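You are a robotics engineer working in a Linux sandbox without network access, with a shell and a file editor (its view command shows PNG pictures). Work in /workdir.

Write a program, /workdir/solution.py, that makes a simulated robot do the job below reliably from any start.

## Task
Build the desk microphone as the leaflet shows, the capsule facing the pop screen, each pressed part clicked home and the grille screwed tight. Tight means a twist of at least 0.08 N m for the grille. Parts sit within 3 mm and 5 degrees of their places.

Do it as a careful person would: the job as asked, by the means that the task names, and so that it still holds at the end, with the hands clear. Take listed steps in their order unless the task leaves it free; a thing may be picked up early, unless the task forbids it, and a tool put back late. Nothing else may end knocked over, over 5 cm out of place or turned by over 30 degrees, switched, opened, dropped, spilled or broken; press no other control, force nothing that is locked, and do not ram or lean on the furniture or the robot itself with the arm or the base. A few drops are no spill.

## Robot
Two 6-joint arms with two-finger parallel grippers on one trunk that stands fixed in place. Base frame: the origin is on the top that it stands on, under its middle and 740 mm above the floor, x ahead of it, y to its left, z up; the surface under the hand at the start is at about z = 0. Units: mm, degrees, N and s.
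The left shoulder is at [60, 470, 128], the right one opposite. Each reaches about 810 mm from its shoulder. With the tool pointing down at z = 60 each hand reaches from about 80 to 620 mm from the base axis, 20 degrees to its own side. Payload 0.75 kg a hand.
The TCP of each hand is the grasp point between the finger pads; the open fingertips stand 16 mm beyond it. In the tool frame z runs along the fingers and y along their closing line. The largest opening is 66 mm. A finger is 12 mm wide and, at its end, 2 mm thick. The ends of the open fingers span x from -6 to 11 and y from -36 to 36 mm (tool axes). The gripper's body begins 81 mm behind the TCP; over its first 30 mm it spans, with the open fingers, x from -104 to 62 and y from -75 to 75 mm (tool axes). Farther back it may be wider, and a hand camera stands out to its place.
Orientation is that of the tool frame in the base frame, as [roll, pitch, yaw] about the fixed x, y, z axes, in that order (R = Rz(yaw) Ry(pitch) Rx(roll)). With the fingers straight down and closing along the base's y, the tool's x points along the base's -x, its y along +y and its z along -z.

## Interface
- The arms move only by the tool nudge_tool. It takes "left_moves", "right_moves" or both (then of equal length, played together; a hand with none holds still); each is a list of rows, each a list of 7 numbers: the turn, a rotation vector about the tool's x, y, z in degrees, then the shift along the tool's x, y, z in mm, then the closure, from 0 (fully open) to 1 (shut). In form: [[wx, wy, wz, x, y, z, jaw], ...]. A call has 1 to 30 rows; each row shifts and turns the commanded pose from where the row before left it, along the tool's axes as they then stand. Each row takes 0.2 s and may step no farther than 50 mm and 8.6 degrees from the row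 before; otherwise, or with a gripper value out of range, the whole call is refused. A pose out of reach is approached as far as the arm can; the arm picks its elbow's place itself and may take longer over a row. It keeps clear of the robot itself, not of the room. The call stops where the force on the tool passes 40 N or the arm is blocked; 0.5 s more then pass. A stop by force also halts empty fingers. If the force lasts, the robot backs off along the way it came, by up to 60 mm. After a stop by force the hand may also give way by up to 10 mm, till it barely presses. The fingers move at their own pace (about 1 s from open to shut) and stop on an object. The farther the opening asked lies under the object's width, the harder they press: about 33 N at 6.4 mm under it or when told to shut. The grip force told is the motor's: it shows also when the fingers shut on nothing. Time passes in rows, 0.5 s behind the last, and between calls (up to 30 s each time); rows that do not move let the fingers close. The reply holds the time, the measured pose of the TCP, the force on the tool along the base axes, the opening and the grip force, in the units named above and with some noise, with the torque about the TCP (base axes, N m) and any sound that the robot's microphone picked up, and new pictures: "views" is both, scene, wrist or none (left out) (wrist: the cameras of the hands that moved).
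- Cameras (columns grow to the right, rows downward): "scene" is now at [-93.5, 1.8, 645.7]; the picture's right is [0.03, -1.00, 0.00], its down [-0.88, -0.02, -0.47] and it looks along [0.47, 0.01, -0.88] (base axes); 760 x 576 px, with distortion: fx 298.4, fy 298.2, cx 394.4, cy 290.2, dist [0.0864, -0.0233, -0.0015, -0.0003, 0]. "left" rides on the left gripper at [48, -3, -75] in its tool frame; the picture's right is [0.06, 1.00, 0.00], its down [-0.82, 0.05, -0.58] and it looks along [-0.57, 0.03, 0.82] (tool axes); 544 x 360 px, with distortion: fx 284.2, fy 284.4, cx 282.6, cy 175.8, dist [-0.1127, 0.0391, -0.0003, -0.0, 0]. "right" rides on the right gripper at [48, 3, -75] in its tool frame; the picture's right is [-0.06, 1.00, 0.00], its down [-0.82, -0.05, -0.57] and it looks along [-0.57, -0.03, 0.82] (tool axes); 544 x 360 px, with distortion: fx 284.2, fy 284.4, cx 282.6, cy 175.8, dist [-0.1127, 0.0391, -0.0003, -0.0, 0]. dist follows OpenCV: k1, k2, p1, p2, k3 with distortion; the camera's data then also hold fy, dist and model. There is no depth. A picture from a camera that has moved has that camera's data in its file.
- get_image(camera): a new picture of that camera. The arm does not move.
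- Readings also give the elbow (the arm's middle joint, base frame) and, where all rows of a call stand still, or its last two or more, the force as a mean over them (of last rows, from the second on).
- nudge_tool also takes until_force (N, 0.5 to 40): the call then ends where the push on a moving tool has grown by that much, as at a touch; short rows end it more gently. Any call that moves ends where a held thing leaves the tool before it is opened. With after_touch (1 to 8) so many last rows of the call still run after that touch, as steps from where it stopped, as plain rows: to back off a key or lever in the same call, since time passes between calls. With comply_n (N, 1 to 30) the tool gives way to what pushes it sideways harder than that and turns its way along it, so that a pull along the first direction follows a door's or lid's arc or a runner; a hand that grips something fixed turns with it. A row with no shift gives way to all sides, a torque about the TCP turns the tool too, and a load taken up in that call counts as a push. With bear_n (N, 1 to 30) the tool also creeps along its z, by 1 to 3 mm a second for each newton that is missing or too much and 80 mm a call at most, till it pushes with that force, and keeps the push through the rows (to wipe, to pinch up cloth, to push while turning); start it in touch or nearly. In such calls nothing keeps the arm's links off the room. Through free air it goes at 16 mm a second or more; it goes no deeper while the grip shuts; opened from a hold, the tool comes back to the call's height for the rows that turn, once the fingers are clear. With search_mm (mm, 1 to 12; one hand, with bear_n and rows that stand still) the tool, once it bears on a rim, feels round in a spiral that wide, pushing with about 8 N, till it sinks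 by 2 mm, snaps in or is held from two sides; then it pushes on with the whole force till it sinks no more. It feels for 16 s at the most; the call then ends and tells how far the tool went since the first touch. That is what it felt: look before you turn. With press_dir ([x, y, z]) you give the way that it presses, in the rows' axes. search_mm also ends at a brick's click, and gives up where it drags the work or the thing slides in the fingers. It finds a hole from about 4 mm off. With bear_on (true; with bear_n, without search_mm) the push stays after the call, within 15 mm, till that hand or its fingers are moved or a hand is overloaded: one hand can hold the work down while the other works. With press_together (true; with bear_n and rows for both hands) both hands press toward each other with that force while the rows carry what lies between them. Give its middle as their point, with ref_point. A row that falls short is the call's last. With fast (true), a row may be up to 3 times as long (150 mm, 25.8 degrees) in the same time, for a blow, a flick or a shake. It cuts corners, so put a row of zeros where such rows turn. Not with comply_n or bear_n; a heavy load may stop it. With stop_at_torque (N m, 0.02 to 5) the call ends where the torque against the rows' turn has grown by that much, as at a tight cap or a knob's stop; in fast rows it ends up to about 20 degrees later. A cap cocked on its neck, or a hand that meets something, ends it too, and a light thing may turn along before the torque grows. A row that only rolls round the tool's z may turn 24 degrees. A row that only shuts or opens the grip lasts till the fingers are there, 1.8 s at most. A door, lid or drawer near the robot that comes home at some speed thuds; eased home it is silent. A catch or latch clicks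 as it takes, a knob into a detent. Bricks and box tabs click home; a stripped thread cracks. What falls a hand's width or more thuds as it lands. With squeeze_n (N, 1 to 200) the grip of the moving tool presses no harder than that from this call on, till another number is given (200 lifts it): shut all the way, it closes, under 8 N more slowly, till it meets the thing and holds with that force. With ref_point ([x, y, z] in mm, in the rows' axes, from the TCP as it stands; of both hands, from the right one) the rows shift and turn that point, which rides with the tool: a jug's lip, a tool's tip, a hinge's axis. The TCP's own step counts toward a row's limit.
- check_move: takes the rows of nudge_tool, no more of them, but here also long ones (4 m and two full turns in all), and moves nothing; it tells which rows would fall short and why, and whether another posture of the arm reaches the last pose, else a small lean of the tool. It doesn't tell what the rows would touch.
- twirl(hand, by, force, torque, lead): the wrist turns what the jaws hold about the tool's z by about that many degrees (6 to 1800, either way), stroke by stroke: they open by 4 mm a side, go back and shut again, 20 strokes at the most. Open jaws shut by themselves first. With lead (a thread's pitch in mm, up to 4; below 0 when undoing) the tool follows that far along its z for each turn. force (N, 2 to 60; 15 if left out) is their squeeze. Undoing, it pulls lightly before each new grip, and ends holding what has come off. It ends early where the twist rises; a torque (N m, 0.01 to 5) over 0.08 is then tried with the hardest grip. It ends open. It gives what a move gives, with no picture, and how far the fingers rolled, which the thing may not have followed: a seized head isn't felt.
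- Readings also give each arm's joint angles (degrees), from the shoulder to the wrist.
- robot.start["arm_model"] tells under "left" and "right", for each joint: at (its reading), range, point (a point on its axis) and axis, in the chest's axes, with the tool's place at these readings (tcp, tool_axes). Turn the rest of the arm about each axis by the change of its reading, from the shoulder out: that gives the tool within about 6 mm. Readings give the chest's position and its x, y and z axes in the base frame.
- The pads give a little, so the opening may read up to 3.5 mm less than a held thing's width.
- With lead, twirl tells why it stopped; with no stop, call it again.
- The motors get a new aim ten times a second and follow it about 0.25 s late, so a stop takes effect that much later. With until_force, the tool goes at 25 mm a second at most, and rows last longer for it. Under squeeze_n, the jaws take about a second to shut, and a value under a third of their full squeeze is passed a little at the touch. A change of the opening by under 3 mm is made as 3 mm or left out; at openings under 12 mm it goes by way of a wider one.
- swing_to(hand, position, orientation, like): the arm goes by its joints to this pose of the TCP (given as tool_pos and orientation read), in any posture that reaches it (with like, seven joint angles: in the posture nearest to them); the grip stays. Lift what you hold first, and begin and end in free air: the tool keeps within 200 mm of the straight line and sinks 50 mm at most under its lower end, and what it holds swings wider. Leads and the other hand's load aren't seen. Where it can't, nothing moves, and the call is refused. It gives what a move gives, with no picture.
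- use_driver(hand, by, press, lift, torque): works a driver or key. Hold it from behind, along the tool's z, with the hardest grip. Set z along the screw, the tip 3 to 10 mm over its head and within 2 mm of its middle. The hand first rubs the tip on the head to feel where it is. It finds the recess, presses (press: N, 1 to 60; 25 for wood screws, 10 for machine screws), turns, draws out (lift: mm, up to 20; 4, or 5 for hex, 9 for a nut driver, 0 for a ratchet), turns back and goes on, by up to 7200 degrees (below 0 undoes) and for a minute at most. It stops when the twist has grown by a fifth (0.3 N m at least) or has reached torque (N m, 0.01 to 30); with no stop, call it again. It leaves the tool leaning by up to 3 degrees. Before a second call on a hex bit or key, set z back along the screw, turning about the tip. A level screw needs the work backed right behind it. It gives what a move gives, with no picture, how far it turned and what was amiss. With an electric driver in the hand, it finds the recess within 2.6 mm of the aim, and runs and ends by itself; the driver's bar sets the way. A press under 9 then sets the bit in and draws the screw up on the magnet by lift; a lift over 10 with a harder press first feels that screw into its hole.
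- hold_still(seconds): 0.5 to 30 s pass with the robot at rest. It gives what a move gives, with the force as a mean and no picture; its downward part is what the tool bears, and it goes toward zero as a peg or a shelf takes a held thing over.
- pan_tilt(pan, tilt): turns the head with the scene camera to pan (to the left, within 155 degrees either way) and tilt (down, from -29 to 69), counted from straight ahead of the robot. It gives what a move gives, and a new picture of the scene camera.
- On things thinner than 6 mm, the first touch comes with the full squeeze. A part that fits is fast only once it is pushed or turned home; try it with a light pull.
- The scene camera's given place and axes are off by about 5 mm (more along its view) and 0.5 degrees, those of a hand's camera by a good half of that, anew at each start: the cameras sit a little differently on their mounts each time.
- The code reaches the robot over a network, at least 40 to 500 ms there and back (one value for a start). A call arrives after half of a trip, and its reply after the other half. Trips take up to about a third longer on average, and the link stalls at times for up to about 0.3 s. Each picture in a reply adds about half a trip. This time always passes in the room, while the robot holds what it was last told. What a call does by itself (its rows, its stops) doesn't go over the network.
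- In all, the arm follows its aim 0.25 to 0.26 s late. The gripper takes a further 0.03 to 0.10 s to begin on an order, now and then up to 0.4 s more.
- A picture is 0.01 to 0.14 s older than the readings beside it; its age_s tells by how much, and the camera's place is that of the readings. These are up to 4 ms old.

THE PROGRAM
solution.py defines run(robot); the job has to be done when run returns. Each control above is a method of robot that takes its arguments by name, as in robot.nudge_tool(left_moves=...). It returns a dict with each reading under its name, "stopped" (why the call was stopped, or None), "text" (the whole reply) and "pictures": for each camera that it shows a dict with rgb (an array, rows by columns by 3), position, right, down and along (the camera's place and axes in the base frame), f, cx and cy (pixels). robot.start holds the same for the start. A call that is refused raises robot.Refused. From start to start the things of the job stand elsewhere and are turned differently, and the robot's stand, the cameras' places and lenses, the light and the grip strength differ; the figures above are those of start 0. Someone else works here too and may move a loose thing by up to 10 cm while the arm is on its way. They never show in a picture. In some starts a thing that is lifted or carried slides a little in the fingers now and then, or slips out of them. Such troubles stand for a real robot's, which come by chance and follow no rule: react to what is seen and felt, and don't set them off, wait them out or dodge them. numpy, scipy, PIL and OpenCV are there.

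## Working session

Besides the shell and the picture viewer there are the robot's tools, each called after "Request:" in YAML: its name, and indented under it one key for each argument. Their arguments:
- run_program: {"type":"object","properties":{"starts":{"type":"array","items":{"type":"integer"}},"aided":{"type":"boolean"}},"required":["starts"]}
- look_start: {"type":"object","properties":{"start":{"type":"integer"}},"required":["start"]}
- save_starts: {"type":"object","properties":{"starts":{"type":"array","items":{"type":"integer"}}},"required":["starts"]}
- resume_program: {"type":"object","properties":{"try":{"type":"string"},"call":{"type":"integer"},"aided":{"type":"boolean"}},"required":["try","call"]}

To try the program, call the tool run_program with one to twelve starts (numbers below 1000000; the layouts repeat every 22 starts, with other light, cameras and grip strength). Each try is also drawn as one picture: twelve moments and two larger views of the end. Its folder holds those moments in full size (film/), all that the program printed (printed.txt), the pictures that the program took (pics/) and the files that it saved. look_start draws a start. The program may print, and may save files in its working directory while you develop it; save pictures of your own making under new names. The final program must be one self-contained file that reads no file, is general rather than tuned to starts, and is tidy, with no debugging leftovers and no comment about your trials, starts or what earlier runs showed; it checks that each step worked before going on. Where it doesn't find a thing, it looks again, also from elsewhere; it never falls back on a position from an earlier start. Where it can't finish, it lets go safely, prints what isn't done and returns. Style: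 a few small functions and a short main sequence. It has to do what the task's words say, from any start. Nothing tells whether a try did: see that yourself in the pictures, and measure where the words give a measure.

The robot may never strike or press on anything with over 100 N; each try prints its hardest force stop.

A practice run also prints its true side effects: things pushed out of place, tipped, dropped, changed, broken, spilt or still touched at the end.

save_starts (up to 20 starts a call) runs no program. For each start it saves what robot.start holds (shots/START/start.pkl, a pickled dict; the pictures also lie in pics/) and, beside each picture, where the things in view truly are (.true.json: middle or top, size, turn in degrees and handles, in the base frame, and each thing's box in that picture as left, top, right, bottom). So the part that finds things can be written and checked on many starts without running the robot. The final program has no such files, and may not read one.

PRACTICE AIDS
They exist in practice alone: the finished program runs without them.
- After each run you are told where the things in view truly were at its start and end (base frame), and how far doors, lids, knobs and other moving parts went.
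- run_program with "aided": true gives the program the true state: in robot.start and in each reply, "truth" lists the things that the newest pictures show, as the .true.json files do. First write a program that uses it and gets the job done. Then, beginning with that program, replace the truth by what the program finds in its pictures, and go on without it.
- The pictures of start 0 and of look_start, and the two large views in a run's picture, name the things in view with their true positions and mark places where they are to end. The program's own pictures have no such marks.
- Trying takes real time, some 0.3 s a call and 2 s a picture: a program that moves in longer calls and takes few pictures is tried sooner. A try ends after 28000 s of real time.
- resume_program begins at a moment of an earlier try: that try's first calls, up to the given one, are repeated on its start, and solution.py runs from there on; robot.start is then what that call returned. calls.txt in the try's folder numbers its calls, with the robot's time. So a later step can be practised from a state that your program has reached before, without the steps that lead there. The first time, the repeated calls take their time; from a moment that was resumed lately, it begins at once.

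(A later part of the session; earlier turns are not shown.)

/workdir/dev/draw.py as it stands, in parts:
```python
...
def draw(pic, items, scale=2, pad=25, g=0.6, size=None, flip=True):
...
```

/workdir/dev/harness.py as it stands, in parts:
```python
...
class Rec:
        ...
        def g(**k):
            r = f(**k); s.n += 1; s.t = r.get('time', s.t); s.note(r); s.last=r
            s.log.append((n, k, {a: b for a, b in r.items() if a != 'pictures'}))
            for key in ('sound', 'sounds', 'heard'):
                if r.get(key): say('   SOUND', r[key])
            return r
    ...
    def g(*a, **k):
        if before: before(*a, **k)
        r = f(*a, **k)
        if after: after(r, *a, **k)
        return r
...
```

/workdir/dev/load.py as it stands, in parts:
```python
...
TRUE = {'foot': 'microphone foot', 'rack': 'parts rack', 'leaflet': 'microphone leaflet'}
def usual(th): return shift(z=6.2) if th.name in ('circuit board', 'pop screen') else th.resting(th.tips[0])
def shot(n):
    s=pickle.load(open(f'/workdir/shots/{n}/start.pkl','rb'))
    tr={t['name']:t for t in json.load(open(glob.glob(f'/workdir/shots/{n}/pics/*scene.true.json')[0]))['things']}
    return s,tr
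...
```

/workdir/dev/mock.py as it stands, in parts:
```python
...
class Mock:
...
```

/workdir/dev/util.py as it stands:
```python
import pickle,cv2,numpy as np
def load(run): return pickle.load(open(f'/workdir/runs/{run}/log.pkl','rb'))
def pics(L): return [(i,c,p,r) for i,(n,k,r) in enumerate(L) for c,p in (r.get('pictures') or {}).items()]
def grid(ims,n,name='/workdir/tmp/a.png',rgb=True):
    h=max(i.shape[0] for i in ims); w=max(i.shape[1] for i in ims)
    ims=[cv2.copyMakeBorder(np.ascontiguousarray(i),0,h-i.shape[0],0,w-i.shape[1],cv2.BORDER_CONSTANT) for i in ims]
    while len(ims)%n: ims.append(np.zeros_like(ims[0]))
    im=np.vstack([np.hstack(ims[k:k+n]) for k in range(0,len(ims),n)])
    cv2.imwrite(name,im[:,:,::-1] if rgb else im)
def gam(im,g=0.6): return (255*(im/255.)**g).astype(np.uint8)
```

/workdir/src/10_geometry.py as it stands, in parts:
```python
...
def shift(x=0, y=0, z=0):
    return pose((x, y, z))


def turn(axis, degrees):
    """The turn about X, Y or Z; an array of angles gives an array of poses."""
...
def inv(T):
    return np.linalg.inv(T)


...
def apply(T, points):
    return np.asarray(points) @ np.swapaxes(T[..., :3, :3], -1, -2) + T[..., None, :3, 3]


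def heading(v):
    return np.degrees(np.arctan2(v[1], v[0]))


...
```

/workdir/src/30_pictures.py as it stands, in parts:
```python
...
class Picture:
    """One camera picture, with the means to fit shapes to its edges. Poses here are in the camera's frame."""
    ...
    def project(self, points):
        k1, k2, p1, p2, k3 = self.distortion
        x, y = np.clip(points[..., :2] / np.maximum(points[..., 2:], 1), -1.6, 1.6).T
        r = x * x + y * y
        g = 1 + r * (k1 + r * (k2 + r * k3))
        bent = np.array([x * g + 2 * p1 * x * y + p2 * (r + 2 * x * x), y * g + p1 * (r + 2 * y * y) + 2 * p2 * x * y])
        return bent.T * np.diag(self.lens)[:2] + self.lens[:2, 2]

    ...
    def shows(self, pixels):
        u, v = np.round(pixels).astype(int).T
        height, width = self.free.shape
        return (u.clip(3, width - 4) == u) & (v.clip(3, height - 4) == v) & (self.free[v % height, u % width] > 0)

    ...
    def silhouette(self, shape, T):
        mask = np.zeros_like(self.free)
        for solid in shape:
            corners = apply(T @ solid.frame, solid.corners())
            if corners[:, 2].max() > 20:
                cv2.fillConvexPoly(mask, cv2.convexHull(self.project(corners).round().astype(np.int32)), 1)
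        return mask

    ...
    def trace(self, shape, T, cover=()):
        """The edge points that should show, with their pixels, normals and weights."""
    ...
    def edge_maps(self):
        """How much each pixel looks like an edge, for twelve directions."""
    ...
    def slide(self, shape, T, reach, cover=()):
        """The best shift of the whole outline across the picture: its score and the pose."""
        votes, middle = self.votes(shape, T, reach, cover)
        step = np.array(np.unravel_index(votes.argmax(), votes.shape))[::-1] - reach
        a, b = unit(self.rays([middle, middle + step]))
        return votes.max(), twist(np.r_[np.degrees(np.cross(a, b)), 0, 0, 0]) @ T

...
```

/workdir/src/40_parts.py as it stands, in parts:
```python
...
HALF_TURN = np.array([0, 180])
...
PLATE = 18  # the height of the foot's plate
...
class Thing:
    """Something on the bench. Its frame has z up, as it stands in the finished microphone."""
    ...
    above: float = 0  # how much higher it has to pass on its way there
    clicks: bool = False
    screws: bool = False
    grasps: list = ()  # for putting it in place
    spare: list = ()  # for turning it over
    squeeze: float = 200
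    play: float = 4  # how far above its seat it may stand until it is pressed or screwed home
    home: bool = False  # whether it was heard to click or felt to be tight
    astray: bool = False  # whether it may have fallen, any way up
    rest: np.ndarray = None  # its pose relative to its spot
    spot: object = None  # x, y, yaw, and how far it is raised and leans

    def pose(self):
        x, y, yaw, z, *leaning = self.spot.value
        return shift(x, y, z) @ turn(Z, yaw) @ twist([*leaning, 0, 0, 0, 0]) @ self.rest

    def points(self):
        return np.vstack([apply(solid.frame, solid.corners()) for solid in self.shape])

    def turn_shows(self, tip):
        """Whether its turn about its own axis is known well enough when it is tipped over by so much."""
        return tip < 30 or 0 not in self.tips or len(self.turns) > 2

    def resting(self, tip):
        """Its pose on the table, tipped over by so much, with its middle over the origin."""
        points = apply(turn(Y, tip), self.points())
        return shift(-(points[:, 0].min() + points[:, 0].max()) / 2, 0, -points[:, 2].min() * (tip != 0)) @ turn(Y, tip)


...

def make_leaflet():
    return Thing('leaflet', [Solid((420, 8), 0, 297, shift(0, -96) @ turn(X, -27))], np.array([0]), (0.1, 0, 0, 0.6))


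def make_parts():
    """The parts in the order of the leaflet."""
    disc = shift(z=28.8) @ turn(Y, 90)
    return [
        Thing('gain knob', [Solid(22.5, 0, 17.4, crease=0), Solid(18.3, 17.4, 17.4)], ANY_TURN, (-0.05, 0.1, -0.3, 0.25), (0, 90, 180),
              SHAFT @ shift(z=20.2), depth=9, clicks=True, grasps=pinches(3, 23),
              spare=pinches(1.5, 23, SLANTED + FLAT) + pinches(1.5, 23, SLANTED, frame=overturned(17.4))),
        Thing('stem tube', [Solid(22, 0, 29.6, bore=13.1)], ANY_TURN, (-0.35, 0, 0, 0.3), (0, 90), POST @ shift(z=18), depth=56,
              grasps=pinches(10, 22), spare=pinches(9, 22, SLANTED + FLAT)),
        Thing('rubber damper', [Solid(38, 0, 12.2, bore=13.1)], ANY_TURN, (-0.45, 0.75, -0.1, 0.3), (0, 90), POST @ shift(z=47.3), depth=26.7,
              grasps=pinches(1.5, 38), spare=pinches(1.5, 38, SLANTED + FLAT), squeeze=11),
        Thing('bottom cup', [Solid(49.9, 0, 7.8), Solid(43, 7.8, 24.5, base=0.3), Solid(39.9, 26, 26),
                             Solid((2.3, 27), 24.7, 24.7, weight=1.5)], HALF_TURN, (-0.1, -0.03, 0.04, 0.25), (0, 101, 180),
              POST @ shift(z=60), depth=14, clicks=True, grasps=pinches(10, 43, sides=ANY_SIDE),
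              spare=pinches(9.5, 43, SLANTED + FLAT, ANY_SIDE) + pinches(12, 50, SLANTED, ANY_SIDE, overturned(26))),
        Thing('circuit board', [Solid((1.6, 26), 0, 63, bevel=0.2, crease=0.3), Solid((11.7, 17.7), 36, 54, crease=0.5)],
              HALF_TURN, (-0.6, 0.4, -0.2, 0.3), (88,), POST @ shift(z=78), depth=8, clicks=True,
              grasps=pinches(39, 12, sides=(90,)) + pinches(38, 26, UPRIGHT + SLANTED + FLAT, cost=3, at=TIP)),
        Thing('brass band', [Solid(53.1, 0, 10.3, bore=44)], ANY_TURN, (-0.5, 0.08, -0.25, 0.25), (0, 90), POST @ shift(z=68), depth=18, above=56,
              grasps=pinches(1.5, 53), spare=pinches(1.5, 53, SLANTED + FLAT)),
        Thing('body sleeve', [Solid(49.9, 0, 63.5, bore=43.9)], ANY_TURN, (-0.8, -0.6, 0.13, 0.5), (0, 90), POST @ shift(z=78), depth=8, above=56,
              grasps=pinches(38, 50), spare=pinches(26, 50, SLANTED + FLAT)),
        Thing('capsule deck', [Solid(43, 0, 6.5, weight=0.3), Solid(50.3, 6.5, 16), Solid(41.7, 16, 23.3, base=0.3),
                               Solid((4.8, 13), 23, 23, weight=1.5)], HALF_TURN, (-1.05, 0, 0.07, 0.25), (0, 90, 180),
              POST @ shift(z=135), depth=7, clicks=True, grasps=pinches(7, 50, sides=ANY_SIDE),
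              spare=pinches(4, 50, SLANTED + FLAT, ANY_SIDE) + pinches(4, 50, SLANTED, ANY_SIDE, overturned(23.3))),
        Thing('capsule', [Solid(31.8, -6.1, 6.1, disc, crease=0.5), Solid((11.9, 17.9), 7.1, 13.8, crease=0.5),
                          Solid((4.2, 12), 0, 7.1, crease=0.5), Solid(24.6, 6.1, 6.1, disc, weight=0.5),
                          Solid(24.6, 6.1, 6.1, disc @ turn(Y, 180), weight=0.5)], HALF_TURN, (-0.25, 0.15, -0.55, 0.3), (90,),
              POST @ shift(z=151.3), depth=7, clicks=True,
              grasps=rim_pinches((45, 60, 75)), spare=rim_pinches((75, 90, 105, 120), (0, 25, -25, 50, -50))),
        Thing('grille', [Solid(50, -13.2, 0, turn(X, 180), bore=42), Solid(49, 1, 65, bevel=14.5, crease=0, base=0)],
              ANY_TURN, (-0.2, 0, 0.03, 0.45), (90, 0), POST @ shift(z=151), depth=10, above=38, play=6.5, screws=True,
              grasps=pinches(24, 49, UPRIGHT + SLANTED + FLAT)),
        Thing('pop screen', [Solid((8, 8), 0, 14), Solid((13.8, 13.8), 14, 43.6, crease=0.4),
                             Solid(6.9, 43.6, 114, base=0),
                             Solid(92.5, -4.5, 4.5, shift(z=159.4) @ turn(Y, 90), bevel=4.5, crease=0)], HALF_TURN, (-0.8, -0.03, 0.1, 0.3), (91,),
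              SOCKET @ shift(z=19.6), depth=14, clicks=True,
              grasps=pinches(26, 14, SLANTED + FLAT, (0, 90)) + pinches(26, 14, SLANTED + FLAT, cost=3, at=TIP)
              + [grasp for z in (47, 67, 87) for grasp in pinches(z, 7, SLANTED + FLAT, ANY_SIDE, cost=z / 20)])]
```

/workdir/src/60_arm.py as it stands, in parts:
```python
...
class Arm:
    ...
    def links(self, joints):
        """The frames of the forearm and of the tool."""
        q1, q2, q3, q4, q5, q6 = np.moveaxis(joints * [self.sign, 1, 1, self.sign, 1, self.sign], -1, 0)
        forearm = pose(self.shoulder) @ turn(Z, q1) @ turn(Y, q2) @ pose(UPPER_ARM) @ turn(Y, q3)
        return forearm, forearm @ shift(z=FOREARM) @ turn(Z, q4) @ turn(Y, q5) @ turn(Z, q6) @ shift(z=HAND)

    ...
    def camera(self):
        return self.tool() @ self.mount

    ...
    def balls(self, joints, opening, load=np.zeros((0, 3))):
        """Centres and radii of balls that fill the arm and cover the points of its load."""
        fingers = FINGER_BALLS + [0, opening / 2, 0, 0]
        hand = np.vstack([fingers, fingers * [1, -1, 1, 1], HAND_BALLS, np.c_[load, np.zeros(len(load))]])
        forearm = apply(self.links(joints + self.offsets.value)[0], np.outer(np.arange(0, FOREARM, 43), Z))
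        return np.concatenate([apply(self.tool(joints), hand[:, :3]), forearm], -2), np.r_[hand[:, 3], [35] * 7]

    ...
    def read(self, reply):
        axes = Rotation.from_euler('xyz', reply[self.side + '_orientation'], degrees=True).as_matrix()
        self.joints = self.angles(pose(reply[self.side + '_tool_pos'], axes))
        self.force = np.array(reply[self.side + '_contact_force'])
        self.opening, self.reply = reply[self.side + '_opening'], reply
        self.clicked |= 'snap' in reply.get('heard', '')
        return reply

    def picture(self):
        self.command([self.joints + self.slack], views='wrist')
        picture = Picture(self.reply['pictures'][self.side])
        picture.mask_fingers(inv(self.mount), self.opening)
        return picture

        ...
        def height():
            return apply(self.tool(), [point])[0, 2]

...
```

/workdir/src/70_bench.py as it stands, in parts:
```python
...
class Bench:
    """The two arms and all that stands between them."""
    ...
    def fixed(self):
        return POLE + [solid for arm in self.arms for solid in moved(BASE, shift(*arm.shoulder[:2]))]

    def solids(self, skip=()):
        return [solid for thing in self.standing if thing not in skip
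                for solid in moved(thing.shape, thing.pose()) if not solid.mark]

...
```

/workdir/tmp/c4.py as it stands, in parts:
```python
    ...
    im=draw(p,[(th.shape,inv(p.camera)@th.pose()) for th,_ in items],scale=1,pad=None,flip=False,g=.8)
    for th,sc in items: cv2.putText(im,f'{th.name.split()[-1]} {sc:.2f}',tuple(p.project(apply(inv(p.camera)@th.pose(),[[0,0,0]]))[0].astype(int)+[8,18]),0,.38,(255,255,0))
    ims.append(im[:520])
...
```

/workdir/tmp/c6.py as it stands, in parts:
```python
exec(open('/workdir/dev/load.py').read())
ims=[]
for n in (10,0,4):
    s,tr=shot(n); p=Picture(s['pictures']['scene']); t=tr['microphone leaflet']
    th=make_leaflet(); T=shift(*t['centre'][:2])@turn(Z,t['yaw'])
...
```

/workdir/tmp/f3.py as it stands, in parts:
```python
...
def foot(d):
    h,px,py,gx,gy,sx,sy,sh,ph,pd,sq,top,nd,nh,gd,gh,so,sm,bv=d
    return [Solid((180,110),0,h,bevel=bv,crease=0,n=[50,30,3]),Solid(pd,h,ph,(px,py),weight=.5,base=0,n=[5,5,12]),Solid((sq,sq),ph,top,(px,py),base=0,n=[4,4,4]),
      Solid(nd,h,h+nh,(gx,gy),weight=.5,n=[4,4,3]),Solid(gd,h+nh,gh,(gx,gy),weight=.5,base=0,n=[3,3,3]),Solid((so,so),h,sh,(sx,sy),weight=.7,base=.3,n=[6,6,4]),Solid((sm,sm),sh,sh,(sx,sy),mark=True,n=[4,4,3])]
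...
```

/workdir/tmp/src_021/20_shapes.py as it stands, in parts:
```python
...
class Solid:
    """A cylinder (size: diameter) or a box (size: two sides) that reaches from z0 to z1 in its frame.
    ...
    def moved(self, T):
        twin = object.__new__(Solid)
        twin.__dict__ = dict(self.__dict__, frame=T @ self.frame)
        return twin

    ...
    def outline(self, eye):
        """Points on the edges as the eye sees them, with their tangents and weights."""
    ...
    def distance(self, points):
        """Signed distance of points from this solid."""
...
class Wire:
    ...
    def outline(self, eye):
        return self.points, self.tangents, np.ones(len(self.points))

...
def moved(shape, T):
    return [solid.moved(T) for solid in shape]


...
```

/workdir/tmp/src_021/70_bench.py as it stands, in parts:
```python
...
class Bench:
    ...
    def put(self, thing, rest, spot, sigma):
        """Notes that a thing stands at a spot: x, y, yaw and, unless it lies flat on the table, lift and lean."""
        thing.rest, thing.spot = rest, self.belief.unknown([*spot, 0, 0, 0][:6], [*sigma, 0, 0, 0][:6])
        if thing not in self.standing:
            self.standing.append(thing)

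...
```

View /workdir/tmp/a.png

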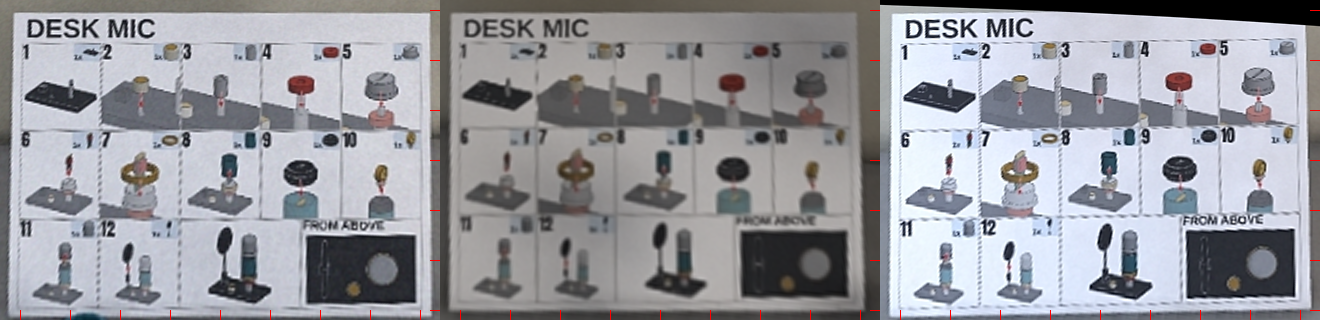

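```bash
cd /workdir; python3 - <<'E'
p='src/40_parts.py'; s=open(p).read()
a=s.index("def make_leaflet"); b=s.index("def make_parts")
s=s[:a]+'''def make_leaflet():
    sheet = shift(0, -96) @ turn(X, -27)
    return Thing('leaflet', [Solid((420, 4), 0, 297, sheet, crease=0),
                             Solid((110, 68), 2, 2, sheet @ shift(140, 0, 44) @ turn(X, 90), weight=0.5)],
                 np.array([0]), (0.1, 0, 0, 0.6))


'''+s[b:]
s=s.replace("""    astray: bool = False""","""    berth: np.ndarray = None  # its pose in the rack, if it comes there
    not_at: tuple = ()  # places where it only seemed to be
    astray: bool = False""")
s=s.replace("POST @ shift(z=78), depth=8, clicks=True,","POST @ shift(z=78), depth=8, clicks=True, berth=shift(-55, 0, 6.2),")
s=s.replace("SOCKET @ shift(z=19.6), depth=14, clicks=True,","SOCKET @ shift(z=19.6), depth=14, clicks=True, berth=shift(50, 0, 6.2),")
s=s.replace("""    def turn_shows(self""","""    def bulk(self):
        return np.ptp(self.points(), axis=0).prod()

    def turn_shows(self""")
open(p,'w').write(s)
E
cat > src/75_finding.py <<'E'
# ---------------------------------------------------------------- finding things in a picture

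GRID = 3  # mm between the places that are tried
PLACES = np.stack(np.meshgrid(np.arange(-360, 660, GRID), np.arange(-540, 540, GRID), [0.0]), -1)[:, :, 0]
LIKELY, SURE = 0.15, 0.33  # the scores from which a find is worth a closer look, and ends the search


def oddness(means, tint):
    """How unlike a tint the means of Picture.tints are; about 1 is still the same."""
    looks = np.concatenate([means[..., :3], np.sqrt(abs(means[..., 3:4] - means[..., :1] ** 2))], -1)
    return np.linalg.norm((looks - tint) / ([0.3, 0.08, 0.1, 0.15] + np.abs(tint) * [0.25, 0.5, 0.6, 0.2]), axis=-1)


def box_sum(image, mm):
    return cv2.boxFilter(image, -1, (int(mm / GRID) | 1,) * 2, normalize=False)


class Search:
    """The search for one thing in one picture.

    Colours and bare table round about tell where to try, the outline tells whether it is there.
    """

    def __init__(self, bench, picture, thing):
        self.bench, self.picture, self.thing, self.view = bench, picture, thing, inv(picture.camera)
        others = bench.fixed() + bench.solids([thing])
        self.cover, self.places = moved(others, self.view), PLACES.copy()
        plates = moved(bench.foot.shape[:1], bench.foot.pose()) if bench.foot in bench.standing and thing.astray else []
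        for plate in plates:
            self.places[plate.distance(PLACES + 10 * Z) < 0, 2] = PLATE
        self.open = picture.free * (1 - self.shade([s for s in others if not any((s.frame == p.frame).all() for p in plates)]))
        near = self.pixels(PLACES[np.linalg.norm(PLACES - [200, 0, 0], axis=-1) < 330])
        u, v = near[picture.shows(near)].round().astype(int).T
        table = self.open[v, u] * (1 - self.shade(plates)[v, u]) > 0
        self.tints = picture.tints((v[table], u[table]) if table.sum() > 100 else picture.free > 0)
        self.busy = cv2.dilate(picture.edge_maps().max(0), np.ones((2, 2)))
        grey = np.exp(-((self.tints[..., :3] / np.float32([0.9, 0.15, 0.15])) ** 2).sum(-1))
        self.bare = np.maximum(grey, self.shade(plates)) * (1 - self.busy)

    def shade(self, solids):
        return cv2.dilate(self.picture.silhouette(solids, self.view), np.ones((5, 5))).astype(np.float32)

    def pixels(self, points):
        seen = apply(self.view, points.reshape(-1, 3))
        return np.where(seen[:, 2:] > 40, self.picture.project(seen), -9).reshape(*points.shape[:-1], 2)

    def proposals(self, rest, count):
        """The places that suit the thing best."""
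        size = np.ptp(apply(rest, self.thing.points()), axis=0)
        width, around = 0.9 * np.sqrt(size[0] * size[1]), size[:2].max() + 0.7 * size[2] + 6
        at = self.pixels(self.places + size[2] / 2 * Z).astype(np.float32)
        seen, tints, busy, bare = (cv2.remap(image, at, None, cv2.INTER_LINEAR) for image in (
            self.open, self.tints * self.open[..., None], self.busy * self.open, self.bare * self.open))
        area = box_sum(seen, width) + 0.01
        rim, bare_rim = (box_sum(image, around + 24) - box_sum(image, around) + 5 for image in (seen, bare))
        odd = oddness(box_sum(tints, width) / area[..., None], self.thing.tint) + 2 * (1 - area / area.max()) ** 2
        odd += 2 * (1 - bare_rim / rim) + 2 * np.exp(-box_sum(busy, width) / area / 0.15)
        for place in self.thing.not_at:
            odd[np.linalg.norm(PLACES[..., :2] - place, axis=-1) < 25] = np.inf
        for _ in range(count):
            row, column = np.unravel_index(odd.argmin(), odd.shape)
            if odd[row, column] < 4.5:
                yield self.places[row, column]
            cv2.circle(odd, (int(column), int(row)), int(0.7 * width / GRID), 9, -1)

    def rate(self, T, reach):
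        """Slides the thing from T onto the edges near by: its score and its pose, at the same height."""
        shape, eye = self.thing.shape, self.picture.camera[:3, 3]
        votes, seen = self.picture.slide(shape, self.view @ T, reach, self.cover)
        middle = self.thing.points().mean(0)
        before, after = apply(T, [middle])[0], apply(self.picture.camera @ seen, [middle])[0]
        return votes, pose(eye + (after - eye) * (before - eye)[2] / (after - eye)[2] - before) @ T

    def in_view(self, T):
        """The share of its outline that shows if the thing is at T."""
        seen, shape = self.view @ T, self.thing.shape
        return self.picture.trace(shape, seen, self.cover)[3].sum() / outline(shape, inv(seen)[:3, 3])[2].sum()

    def judge(self, T, reach=3):
        """How surely the thing is at T, by its outline, its colours and what is round it, with that pose trimmed."""
        votes, T = self.rate(T, reach)
        inside = self.picture.silhouette(self.thing.shape, self.view @ T)
        rim = (cv2.dilate(inside, np.ones((15, 15))) - cv2.dilate(inside, np.ones((7, 7)))) * self.open
        if not inside.any() or votes <= 0:
            return 0, T
        odd = oddness(np.average(self.tints[inside > 0], 0, self.open[inside > 0] + 0.02), self.thing.tint)
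        alone = ((rim * self.bare).sum() + 20) / (rim.sum() + 20)
        return votes * np.sqrt(self.in_view(T)) * np.exp(-odd ** 2 / 6) * (0.25 + 0.75 * alone), T

    def on_table(self, tip):
        """Poses in which the thing may rest, tipped over by so much."""
        rest = self.thing.resting(tip)
        radius = np.linalg.norm(np.ptp(apply(rest, self.thing.points())[:, :2], axis=0)) / 2
        for place in self.proposals(rest, 3 if radius > 70 else 6):
            pixels = radius * self.picture.lens[0, 0] / np.linalg.norm(place - self.picture.camera[:3, 3])
            span = 360 / len(self.thing.turns) if tip in (0, 180) else 360
            step = np.clip(300 / pixels, 8, 15)
            tries = [self.rate(pose(place) @ turn(Z, yaw) @ rest, int(0.6 * pixels) + 4) for yaw in np.arange(0, span, step)]
            for _, T in sorted(tries, key=lambda t: -t[0])[:3]:
                finer = [self.rate(T @ inv(rest) @ turn(Z, yaw) @ rest, int(0.1 * pixels) + 2) for yaw in step / 3 * np.arange(-2, 3)]
                yield max(finer, key=lambda t: t[0])[1], rest

    def best(self):
        """The likeliest find: its score, the pose, and the part of the pose that is its rest."""
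        bench, thing, finds = self.bench, self.thing, [(0, None, None)]
        if thing.berth is not None and bench.rack in bench.standing:
            for T in bench.rack.pose() @ turn(Z, HALF_TURN) @ thing.berth:
                finds.append((self.judge(T, 6)[0], T, shift(z=T[2, 3])))
        for tip in thing.tips if thing.astray else thing.tips[:thing.berth is None]:
            finds += [(*self.judge(T), rest) for T, rest in self.on_table(tip)]
        return max(finds, key=lambda find: find[0])


E
cat > tmp/c3.py <<'E'
exec(open('/workdir/dev/load.py').read())
import time
def masked(b,s):
    p=Picture(s['pictures']['scene']); V=inv(p.camera)
    for a in b.arms:
        c,r=a.balls(a.joints,66); el=a.links(a.joints)[0][:3,3]
        c=np.vstack([c,np.linspace(a.shoulder,el,8)]); r=np.r_[r,[45]*8]
        for x,rr in zip(apply(V,c),r):
            if x[2]>30: cv2.circle(p.free,tuple(int(v) for v in p.project(x[None])[0]),int((rr+18)*p.lens[0,0]/x[2]),0,-1)
    return p
def place(b,th,T,rest):
    S=T@inv(rest); b.put(th,rest,[*S[:2,3],heading(S[:3,0]),S[2,3]],[1,1,1])
R={}; ims=[]
for n in eval(sys.argv[1]):
    s,tr=shot(n); b=Bench(Mock(n)); p=masked(b,s); out=[]; t0=time.process_time(); items=[]
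    for th in [b.foot,b.leaflet,b.rack,*sorted(b.parts,key=lambda t:-t.bulk())]:
        t=tr.get(TRUE.get(th.name,th.name)); se=Search(b,p,th)
        sc,T,rest=se.best()
        if T is not None and sc>LIKELY: place(b,th,T,rest); items.append((th,sc))
        if not t:
            if sc>LIKELY: out.append(f'{th.name} FALSE {sc:.2f}')
            continue
        S=T@inv(rest) if T is not None else np.eye(4)
        err=np.linalg.norm(S[:2,3]-t['centre'][:2]); per=360 if th.name in ('grille','capsule') else 360/len(th.turns)
        dy=(heading(S[:3,0])-t['yaw']+per/2)%per-per/2 if per>20 else 0
        ok=err<22 and (abs(dy)<16 or th.name in('bottom cup','capsule deck'))
        R.setdefault(th.name,[]).append((ok,sc,err,abs(dy)))
        if not ok or sc<SURE:
            Tt=shift(*t['centre'][:2])@turn(Z,t['yaw'])@usual(th)
            out.append(f'{th.name} sc {sc:.2f}'+('' if ok else f' err {err:.0f} dyaw {dy:.0f} true {se.judge(Tt,8)[0]:.2f}')+f' view {se.in_view(Tt):.1f}')
    print(n,f'{time.process_time()-t0:.1f}s',out,flush=True)
    if len(sys.argv)>2:
        im=draw(p,[(th.shape,inv(p.camera)@th.pose()) for th,_ in items],scale=1,pad=None,flip=False,g=.8)
        for th,sc in items: cv2.putText(im,f'{th.name.split()[-1]} {sc:.2f}',tuple(p.project(apply(inv(p.camera)@th.pose(),[[0,0,0]]))[0].astype(int)+[8,18]),0,.38,(255,255,0))
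        ims.append(im[:520])
if ims: grid(ims,2)
for k,v in R.items():
    v=np.array(v); g=v[v[:,0]>0]
    if len(g) and not ims: print(k.ljust(14),len(g),'/',len(v),'score',np.percentile(g[:,1],[0,10,50]),'err',np.percentile(g[:,2],[50,100]),'yaw',np.percentile(g[:,3],[50,100]))
E
OMP_NUM_THREADS=1 timeout 550 python3 tmp/c3.py "range(22)"
```

```text
0 9.3s ['grille sc 0.28 err 13 dyaw -88 true 0.27 view 0.8', 'bottom cup sc 0.24 view 1.0', 'circuit board sc 0.24 view 0.8', 'stem tube sc 0.19 err 626 dyaw 0 true 0.26 view 1.0']
1 9.4s ['foot sc 0.30 view 1.0', 'leaflet FALSE 0.29', 'rack sc 0.29 view 1.0', 'grille sc 0.24 view 1.0', 'body sleeve sc 0.30 view 1.0', 'bottom cup sc 0.24 err 199 dyaw 78 true 0.28 view 1.0', 'circuit board sc 0.20 view 0.8', 'stem tube sc 0.11 err 670 dyaw 0 true 0.48 view 0.6']
2 9.1s ['leaflet sc 0.32 view 0.7', 'rack sc 0.28 view 1.0', 'grille sc 0.26 err 368 dyaw 59 true 0.18 view 1.0', 'bottom cup sc 0.24 view 1.0', 'capsule deck sc 0.13 err 344 dyaw 24 true 0.11 view 0.2', 'stem tube sc 0.32 view 1.0']
3 9.7s ['leaflet sc 0.32 view 0.6', 'rack sc 0.32 view 1.0', 'grille sc 0.28 err 11 dyaw -82 true 0.24 view 1.0', 'bottom cup sc 0.26 view 1.0', 'circuit board sc 0.28 err 101 dyaw -1 true 0.31 view 0.8', 'capsule sc 0.32 view 1.0', 'stem tube sc 0.13 err 542 dyaw 0 true 0.28 view 1.0']
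4 10.2s ['grille sc 0.29 err 1 dyaw -112 true 0.26 view 1.0', 'bottom cup sc 0.17 err 226 dyaw 19 true 0.23 view 1.0', 'stem tube sc 0.10 err 634 dyaw 0 true 0.35 view 0.6']
5 10.0s ['leaflet sc 0.23 err 156 dyaw -179 true 0.24 view 0.7', 'rack sc 0.30 view 1.0', 'grille sc 0.32 view 1.0', 'bottom cup sc 0.25 view 1.0', 'circuit board sc 0.31 view 0.8']
6 9.6s ['foot sc 0.25 view 1.0', 'rack FALSE 0.24', 'pop screen sc 0.30 view 0.9', 'grille sc 0.12 err 577 dyaw -7 true 0.17 view 1.0', 'body sleeve sc 0.24 view 1.0', 'bottom cup sc 0.16 err 558 dyaw 76 true 0.19 view 1.0', 'capsule deck sc 0.25 view 1.0', 'rubber damper sc 0.32 view 1.0', 'capsule sc 0.13 err 116 dyaw -25 true 0.00 view 0.1', 'stem tube sc 0.05 err 661 dyaw 0 true 0.18 view 1.0']
7 10.0s ['grille sc 0.24 err 336 dyaw -46 true 0.16 view 1.0', 'bottom cup sc 0.26 err 39 dyaw -40 true 0.24 view 1.0', 'circuit board sc 0.24 err 104 dyaw 1 true 0.26 view 0.8', 'stem tube sc 0.32 err 563 dyaw 0 true 0.00 view 0.3']
8 9.9s ['leaflet sc 0.26 view 1.0', 'rack FALSE 0.36', 'grille sc 0.30 err 12 dyaw 108 true 0.20 view 0.3', 'bottom cup sc 0.24 view 1.0']
9 10.2s ['leaflet sc 0.31 view 0.7', 'rack sc 0.31 view 1.0', 'grille sc 0.38 err 180 dyaw 15 true 0.22 view 1.0', 'bottom cup sc 0.26 err 308 dyaw 69 true 0.24 view 1.0', 'capsule deck sc 0.15 err 551 dyaw -85 true 0.13 view 0.2', 'circuit board sc 0.31 view 0.8']
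10 10.4s ['leaflet sc 0.27 view 1.0', 'grille sc 0.30 err 296 dyaw 62 true 0.22 view 1.0', 'bottom cup sc 0.31 view 1.0', 'capsule deck sc 0.16 err 417 dyaw -48 true 0.10 view 0.1']
11 9.8s ['leaflet sc 0.27 view 0.8', 'rack sc 0.27 view 1.0', 'bottom cup sc 0.25 view 1.0', 'capsule sc 0.30 view 1.0', 'stem tube sc 0.28 view 1.0']
12 10.7s ['leaflet sc 0.26 view 0.8', 'grille sc 0.26 err 12 dyaw 100 true 0.31 view 1.0', 'bottom cup sc 0.24 view 1.0']
13 11.0s ['foot sc 0.32 view 1.0', 'leaflet sc 0.32 view 0.7', 'grille sc 0.31 err 547 dyaw 56 true 0.11 view 0.7', 'bottom cup sc 0.23 err 126 dyaw 21 true 0.09 view 0.1', 'brass band sc 0.33 err 438 dyaw 0 true 0.36 view 0.5', 'circuit board sc 0.26 view 0.8', 'capsule sc 0.21 err 122 dyaw 19 true 0.32 view 0.8', 'gain knob sc 0.07 err 512 dyaw 0 true 0.39 view 0.7']
14 10.8s ['leaflet sc 0.17 view 0.7', 'grille sc 0.28 view 1.0', 'bottom cup sc 0.20 err 26 dyaw -35 true 0.20 view 1.0', 'circuit board sc 0.19 view 0.8']
15 10.0s ['leaflet FALSE 0.32', 'rack sc 0.29 view 1.0', 'grille sc 0.27 err 26 dyaw -87 true 0.22 view 1.0', 'bottom cup sc 0.32 view 1.0']
16 8.8s ['leaflet FALSE 0.32', 'rack sc 0.32 view 1.0', 'bottom cup sc 0.29 view 1.0', 'capsule deck sc 0.13 err 837 dyaw 43 true 0.00 view 0.0', 'circuit board sc 0.29 view 0.8']
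17 9.7s ['rack sc 0.30 view 1.0', 'grille sc 0.30 view 1.0', 'bottom cup sc 0.26 err 176 dyaw -88 true 0.23 view 1.0', 'stem tube sc 0.18 err 361 dyaw 0 true 0.44 view 0.7']
18 9.9s ['leaflet sc 0.31 view 0.7', 'grille sc 0.27 err 10 dyaw -175 true 0.21 view 1.0', 'bottom cup sc 0.24 err 27 dyaw 45 true 0.20 view 1.0', 'circuit board sc 0.33 view 0.8']
19 9.0s ['rack sc 0.30 view 1.0', 'grille sc 0.38 err 385 dyaw -21 true 0.20 view 1.0', 'capsule deck sc 0.16 err 355 dyaw -81 true 0.00 view 0.0']
20 8.4s ['rack sc 0.32 view 1.0', 'grille sc 0.29 err 16 dyaw -90 true 0.18 view 1.0', 'bottom cup sc 0.25 view 1.0']
21 8.6s ['leaflet sc 0.30 view 0.8', 'rack sc 0.30 view 1.0', 'grille sc 0.22 view 1.0', 'bottom cup sc 0.31 view 1.0', 'circuit board sc 0.26 view 0.8']
foot           22 / 22 score [0.25 0.32 0.37] err [ 5.26 11.05] yaw [0.33 1.33]
leaflet        17 / 18 score [0.17 0.26 0.32] err [ 7.02 18.28] yaw [0.33 4.67]
rack           20 / 20 score [0.27 0.29 0.32] err [ 7.  14.5] yaw [1.   2.73]
pop screen     22 / 22 score [0.3  0.4  0.55] err [ 7.56 14.89] yaw [1.   2.73]
grille         7 / 22 score [0.22 0.23 0.3 ] err [ 8.12 13.35] yaw [ 2. 13.]
body sleeve    22 / 22 score [0.24 0.43 0.47] err [ 5.12 15.19] yaw [0. 0.]
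bottom cup     13 / 22 score [0.24 0.24 0.25] err [ 6.58 12.99] yaw [ 4. 12.]
capsule deck   17 / 22 score [0.25 0.36 0.41] err [ 6.3  14.29] yaw [13. 26.]
brass band     21 / 22 score [0.34 0.41 0.46] err [ 6.03 13.45] yaw [0. 0.]
circuit board  20 / 22 score [0.19 0.24 0.34] err [ 6.69 14.67] yaw [1.   2.73]
rubber damper  22 / 22 score [0.32 0.41 0.5 ] err [ 5.28 13.44] yaw [0. 0.]
capsule        20 / 22 score [0.3  0.34 0.38] err [ 7.36 12.24] yaw [ 2. 13.]
stem tube      15 / 22 score [0.28 0.32 0.4 ] err [ 6.89 13.82] yaw [0. 0.]
gain knob      21 / 22 score [0.37 0.43 0.48] err [ 6.65 17.81] yaw [0. 0.]
```

```bash
cd /workdir; cat > tmp/c7.py <<'E'
src=open('/workdir/tmp/c3.py').read(); exec(src[:src.index('R={}')])
ims=[]
for n in (0,9):
    s,tr=shot(n); b=Bench(Mock(n)); p=masked(b,s)
    for th in [b.foot,b.leaflet,b.rack,b.parts[10]]:
        sc,T,rest=Search(b,p,th).best(); place(b,th,T,rest)
    se=Search(b,p,b.parts[9]); im=p.rgb.copy()
    for k,x in enumerate(se.proposals(b.parts[9].resting(90),6)): cv2.putText(im,str(k),tuple(se.pixels(x[None]+25*Z)[0].astype(int)),0,.5,(0,255,0))
    ims+=[i[80:460,100:640] for i in (im,np.dstack([np.uint8(se.busy*255)]*3),np.uint8(np.dstack([se.bare,se.bare*se.open,se.bare*se.open])*255))]
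grid(ims,3)
E
python3 tmp/c7.py 0
```

```text
(no output)
```

View /workdir/tmp/a.png

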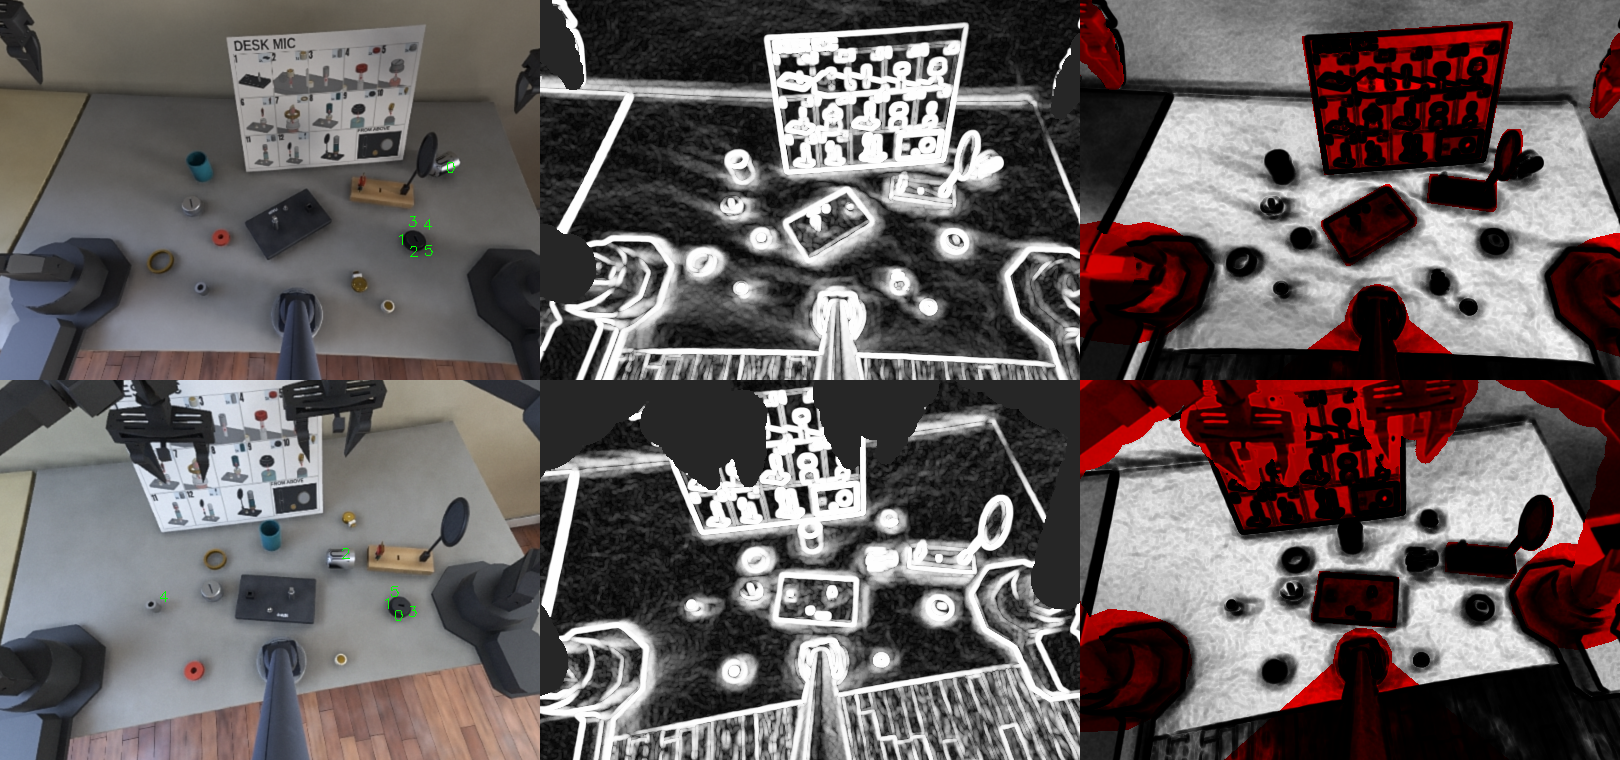

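```bash
cd /workdir; python3 - <<'E'
p='src/75_finding.py'; s=open(p).read()
s=s.replace("""        self.busy = cv2.dilate(picture.edge_maps().max(0), np.ones((2, 2)))
        grey = np.exp(-((self.tints[..., :3] / np.float32([0.9, 0.15, 0.15])) ** 2).sum(-1))
        self.bare = np.maximum(grey, self.shade(plates)) * (1 - self.busy)
""","""        grey = np.exp(-((self.tints[..., :3] / np.float32([0.9, 0.16, 0.16])) ** 2).sum(-1) ** 2)
        self.bare = np.maximum(grey, self.shade(plates)) * (1 - cv2.dilate(picture.edge_maps().max(0), np.ones((2, 2))) ** 10)
""")
a=s.index("        seen, tints, busy, bare"); b=s.index("        for place in self.thing.not_at")
s=s[:a]+'''        seen, tints, bare = (cv2.remap(image, at, None, cv2.INTER_LINEAR)
                             for image in (self.open, self.tints * self.open[..., None], self.bare * self.open))
        area = box_sum(seen, width) + 0.01
        rim, bare_rim = (box_sum(image, around + 24) - box_sum(image, around) + 5 for image in (seen, bare))
        odd = 0.6 * oddness(box_sum(tints, width) / area[..., None], self.thing.tint) + 2 * (1 - area / area.max()) ** 2
        odd += 2 * (1 - bare_rim / rim) + 3 * (box_sum(bare, width) / area) ** 2
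'''+s[b:]
s=s.replace("odd[row, column] < 4.5","odd[row, column] < 3.3").replace("int(0.7 * width / GRID)","int(0.9 * width / GRID)")
s=s.replace("LIKELY, SURE = 0.15, 0.33","LIKELY, SURE = 0.2, 0.45")
open(p,'w').write(s)
p='tmp/c3.py'; s=open(p).read()
a=s.index("    for th in [b.foot,b.leaflet"); b=s.index("        if not t:")
s=s[:a]+'''    res={}; todo=[b.foot,b.leaflet,b.rack,*sorted(b.parts,key=lambda t:-t.bulk())]
    for limit in (SURE,LIKELY):
        for th in list(todo):
            se=Search(b,p,th); sc,T,rest=se.best(); res[th]=se,sc,T,rest
            if sc>limit or (sc>LIKELY and th not in b.parts): place(b,th,T,rest); items.append((th,sc)); todo.remove(th)
    for th,(se,sc,T,rest) in res.items():
        t=tr.get(TRUE.get(th.name,th.name))
'''+s[b:]
s=s.replace("in('bottom cup','capsule deck')","in('bottom cup','capsule deck','grille')").replace("if not ok or sc<SURE:","if not ok or sc<.3:")
open(p,'w').write(s)
E
export OMP_NUM_THREADS=1; (timeout 550 python3 tmp/c3.py "range(11)" > tmp/o1 &  timeout 550 python3 tmp/c3.py "range(11,22)" > tmp/o2; wait); cat tmp/o1 tmp/o2
```

```text
0 12.0s ['grille sc 0.47 err 30 dyaw -108 true 0.37 view 0.8']
1 12.0s ['leaflet FALSE 0.41', 'grille sc 0.49 err 377 dyaw 172 true 0.34 view 1.0', 'circuit board sc 0.30 view 0.8']
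2 11.2s ['grille sc 0.40 err 728 dyaw 164 true 0.26 view 1.0']
3 11.7s ['bottom cup sc 0.48 err 121 dyaw 67 true 0.40 view 1.0', 'circuit board sc 0.38 err 101 dyaw -1 true 0.37 view 0.8']
4 10.5s []
5 8.5s ['leaflet sc 0.36 err 25 dyaw -1 true 0.38 view 0.7']
6 12.4s ['rack FALSE 0.42', 'body sleeve sc 0.38 err 219 dyaw 0 true 0.34 view 1.0', 'capsule deck sc 0.10 err 549 dyaw 79 true 0.25 view 0.4']
7 8.8s ['grille sc 0.33 err 428 dyaw -161 true 0.22 view 1.0', 'bottom cup sc 0.49 err 322 dyaw -35 true 0.37 view 1.0', 'circuit board sc 0.33 err 104 dyaw -2 true 0.34 view 0.8']
8 9.9s ['rack FALSE 0.56']
9 8.3s ['grille sc 0.47 err 179 dyaw 15 true 0.34 view 1.0', 'bottom cup sc 0.37 err 308 dyaw 69 true 0.37 view 1.0', 'capsule deck sc 0.25 err 169 dyaw -15 true 0.17 view 0.1']
10 7.1s []
foot           11 / 11 score [0.41 0.46 0.61] err [ 6.04 10.36] yaw [0.33 1.33]
leaflet        8 / 9 score [0.39 0.4  0.49] err [ 7.72 16.2 ] yaw [0.33 1.67]
rack           9 / 9 score [0.46 0.47 0.52] err [ 7.82 16.33] yaw [1.33 2.2 ]
pop screen     11 / 11 score [0.42 0.57 0.71] err [ 7.29 15.7 ] yaw [1.  2.2]
grille         6 / 11 score [0.3  0.33 0.42] err [10.9  19.18] yaw [ 87.3  109.79]
body sleeve    10 / 11 score [0.44 0.69 0.76] err [ 6.39 14.87] yaw [0. 0.]
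bottom cup     8 / 11 score [0.33 0.34 0.38] err [ 8.17 20.58] yaw [ 7.5 18. ]
capsule deck   9 / 11 score [0.59 0.61 0.69] err [ 6.66 14.29] yaw [13. 40.]
brass band     11 / 11 score [0.55 0.61 0.72] err [ 7.01 15.5 ] yaw [0. 0.]
circuit board  9 / 11 score [0.3  0.36 0.46] err [ 7.13 17.74] yaw [1.  2.2]
rubber damper  11 / 11 score [0.47 0.66 0.75] err [ 4.96 12.75] yaw [0. 0.]
capsule        11 / 11 score [0.53 0.54 0.55] err [ 7.21 12.81] yaw [2. 9.]
stem tube      11 / 11 score [0.3  0.4  0.55] err [ 5.67 13.69] yaw [0. 0.]
gain knob      11 / 11 score [0.59 0.59 0.7 ] err [ 6.91 17.63] yaw [0. 0.]
11 11.6s []
12 11.9s []
13 12.4s ['grille sc 0.50 err 598 dyaw 45 true 0.16 view 0.7', 'bottom cup sc 0.43 err 139 dyaw -9 true 0.42 view 1.0', 'circuit board sc 0.30 err 104 dyaw -1 true 0.26 view 0.8']
14 9.7s []
15 10.1s ['leaflet FALSE 0.46', 'grille sc 0.40 err 26 dyaw -83 true 0.34 view 1.0']
16 8.8s ['leaflet FALSE 0.47', 'capsule deck sc 0.11 err 491 dyaw 33 true 0.21 view 0.1']
17 10.1s ['bottom cup sc 0.37 err 93 dyaw 22 true 0.32 view 1.0']
18 9.1s ['grille sc 0.46 err 23 dyaw -85 true 0.32 view 1.0', 'bottom cup sc 0.34 err 28 dyaw 45 true 0.30 view 1.0']
19 8.0s ['grille sc 0.48 err 385 dyaw -26 true 0.28 view 1.0', 'capsule deck sc 0.22 err 356 dyaw -21 true 0.00 view 0.0']
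20 9.7s []
21 6.8s []
foot           11 / 11 score [0.49 0.53 0.61] err [ 5.08 10.17] yaw [0.33 1.33]
leaflet        9 / 9 score [0.44 0.45 0.47] err [ 9.43 14.62] yaw [0.67 2.67]
rack           11 / 11 score [0.44 0.48 0.51] err [ 7.32 14.45] yaw [1.   1.75]
pop screen     11 / 11 score [0.47 0.57 0.71] err [ 7.98 13.01] yaw [1.   1.75]
grille         7 / 11 score [0.34 0.37 0.43] err [ 8.09 14.55] yaw [ 2. 90.]
body sleeve    11 / 11 score [0.65 0.65 0.74] err [4.27 9.71] yaw [0. 0.]
bottom cup     8 / 11 score [0.33 0.35 0.42] err [5.53 7.89] yaw [ 7. 16.]
capsule deck   9 / 11 score [0.62 0.66 0.68] err [ 6.43 11.7 ] yaw [ 6. 20.]
brass band     11 / 11 score [0.63 0.63 0.71] err [5.   8.44] yaw [0. 0.]
circuit board  10 / 11 score [0.33 0.33 0.45] err [ 6.39 15.38] yaw [0.81 1.75]
rubber damper  11 / 11 score [0.61 0.69 0.8 ] err [ 4.29 11.09] yaw [0. 0.]
capsule        11 / 11 score [0.5  0.52 0.58] err [ 6.7  14.13] yaw [2. 5.]
stem tube      11 / 11 score [0.46 0.48 0.54] err [ 3.62 10.64] yaw [0. 0.]
gain knob      11 / 11 score [0.62 0.63 0.74] err [ 7.12 10.87] yaw [0. 0.]
```

```bash
cd /workdir; OMP_NUM_THREADS=1 timeout 550 python3 tmp/c3.py "[6,15,7,13,9,19]" draw >/dev/null
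```

```text
(no output)
```

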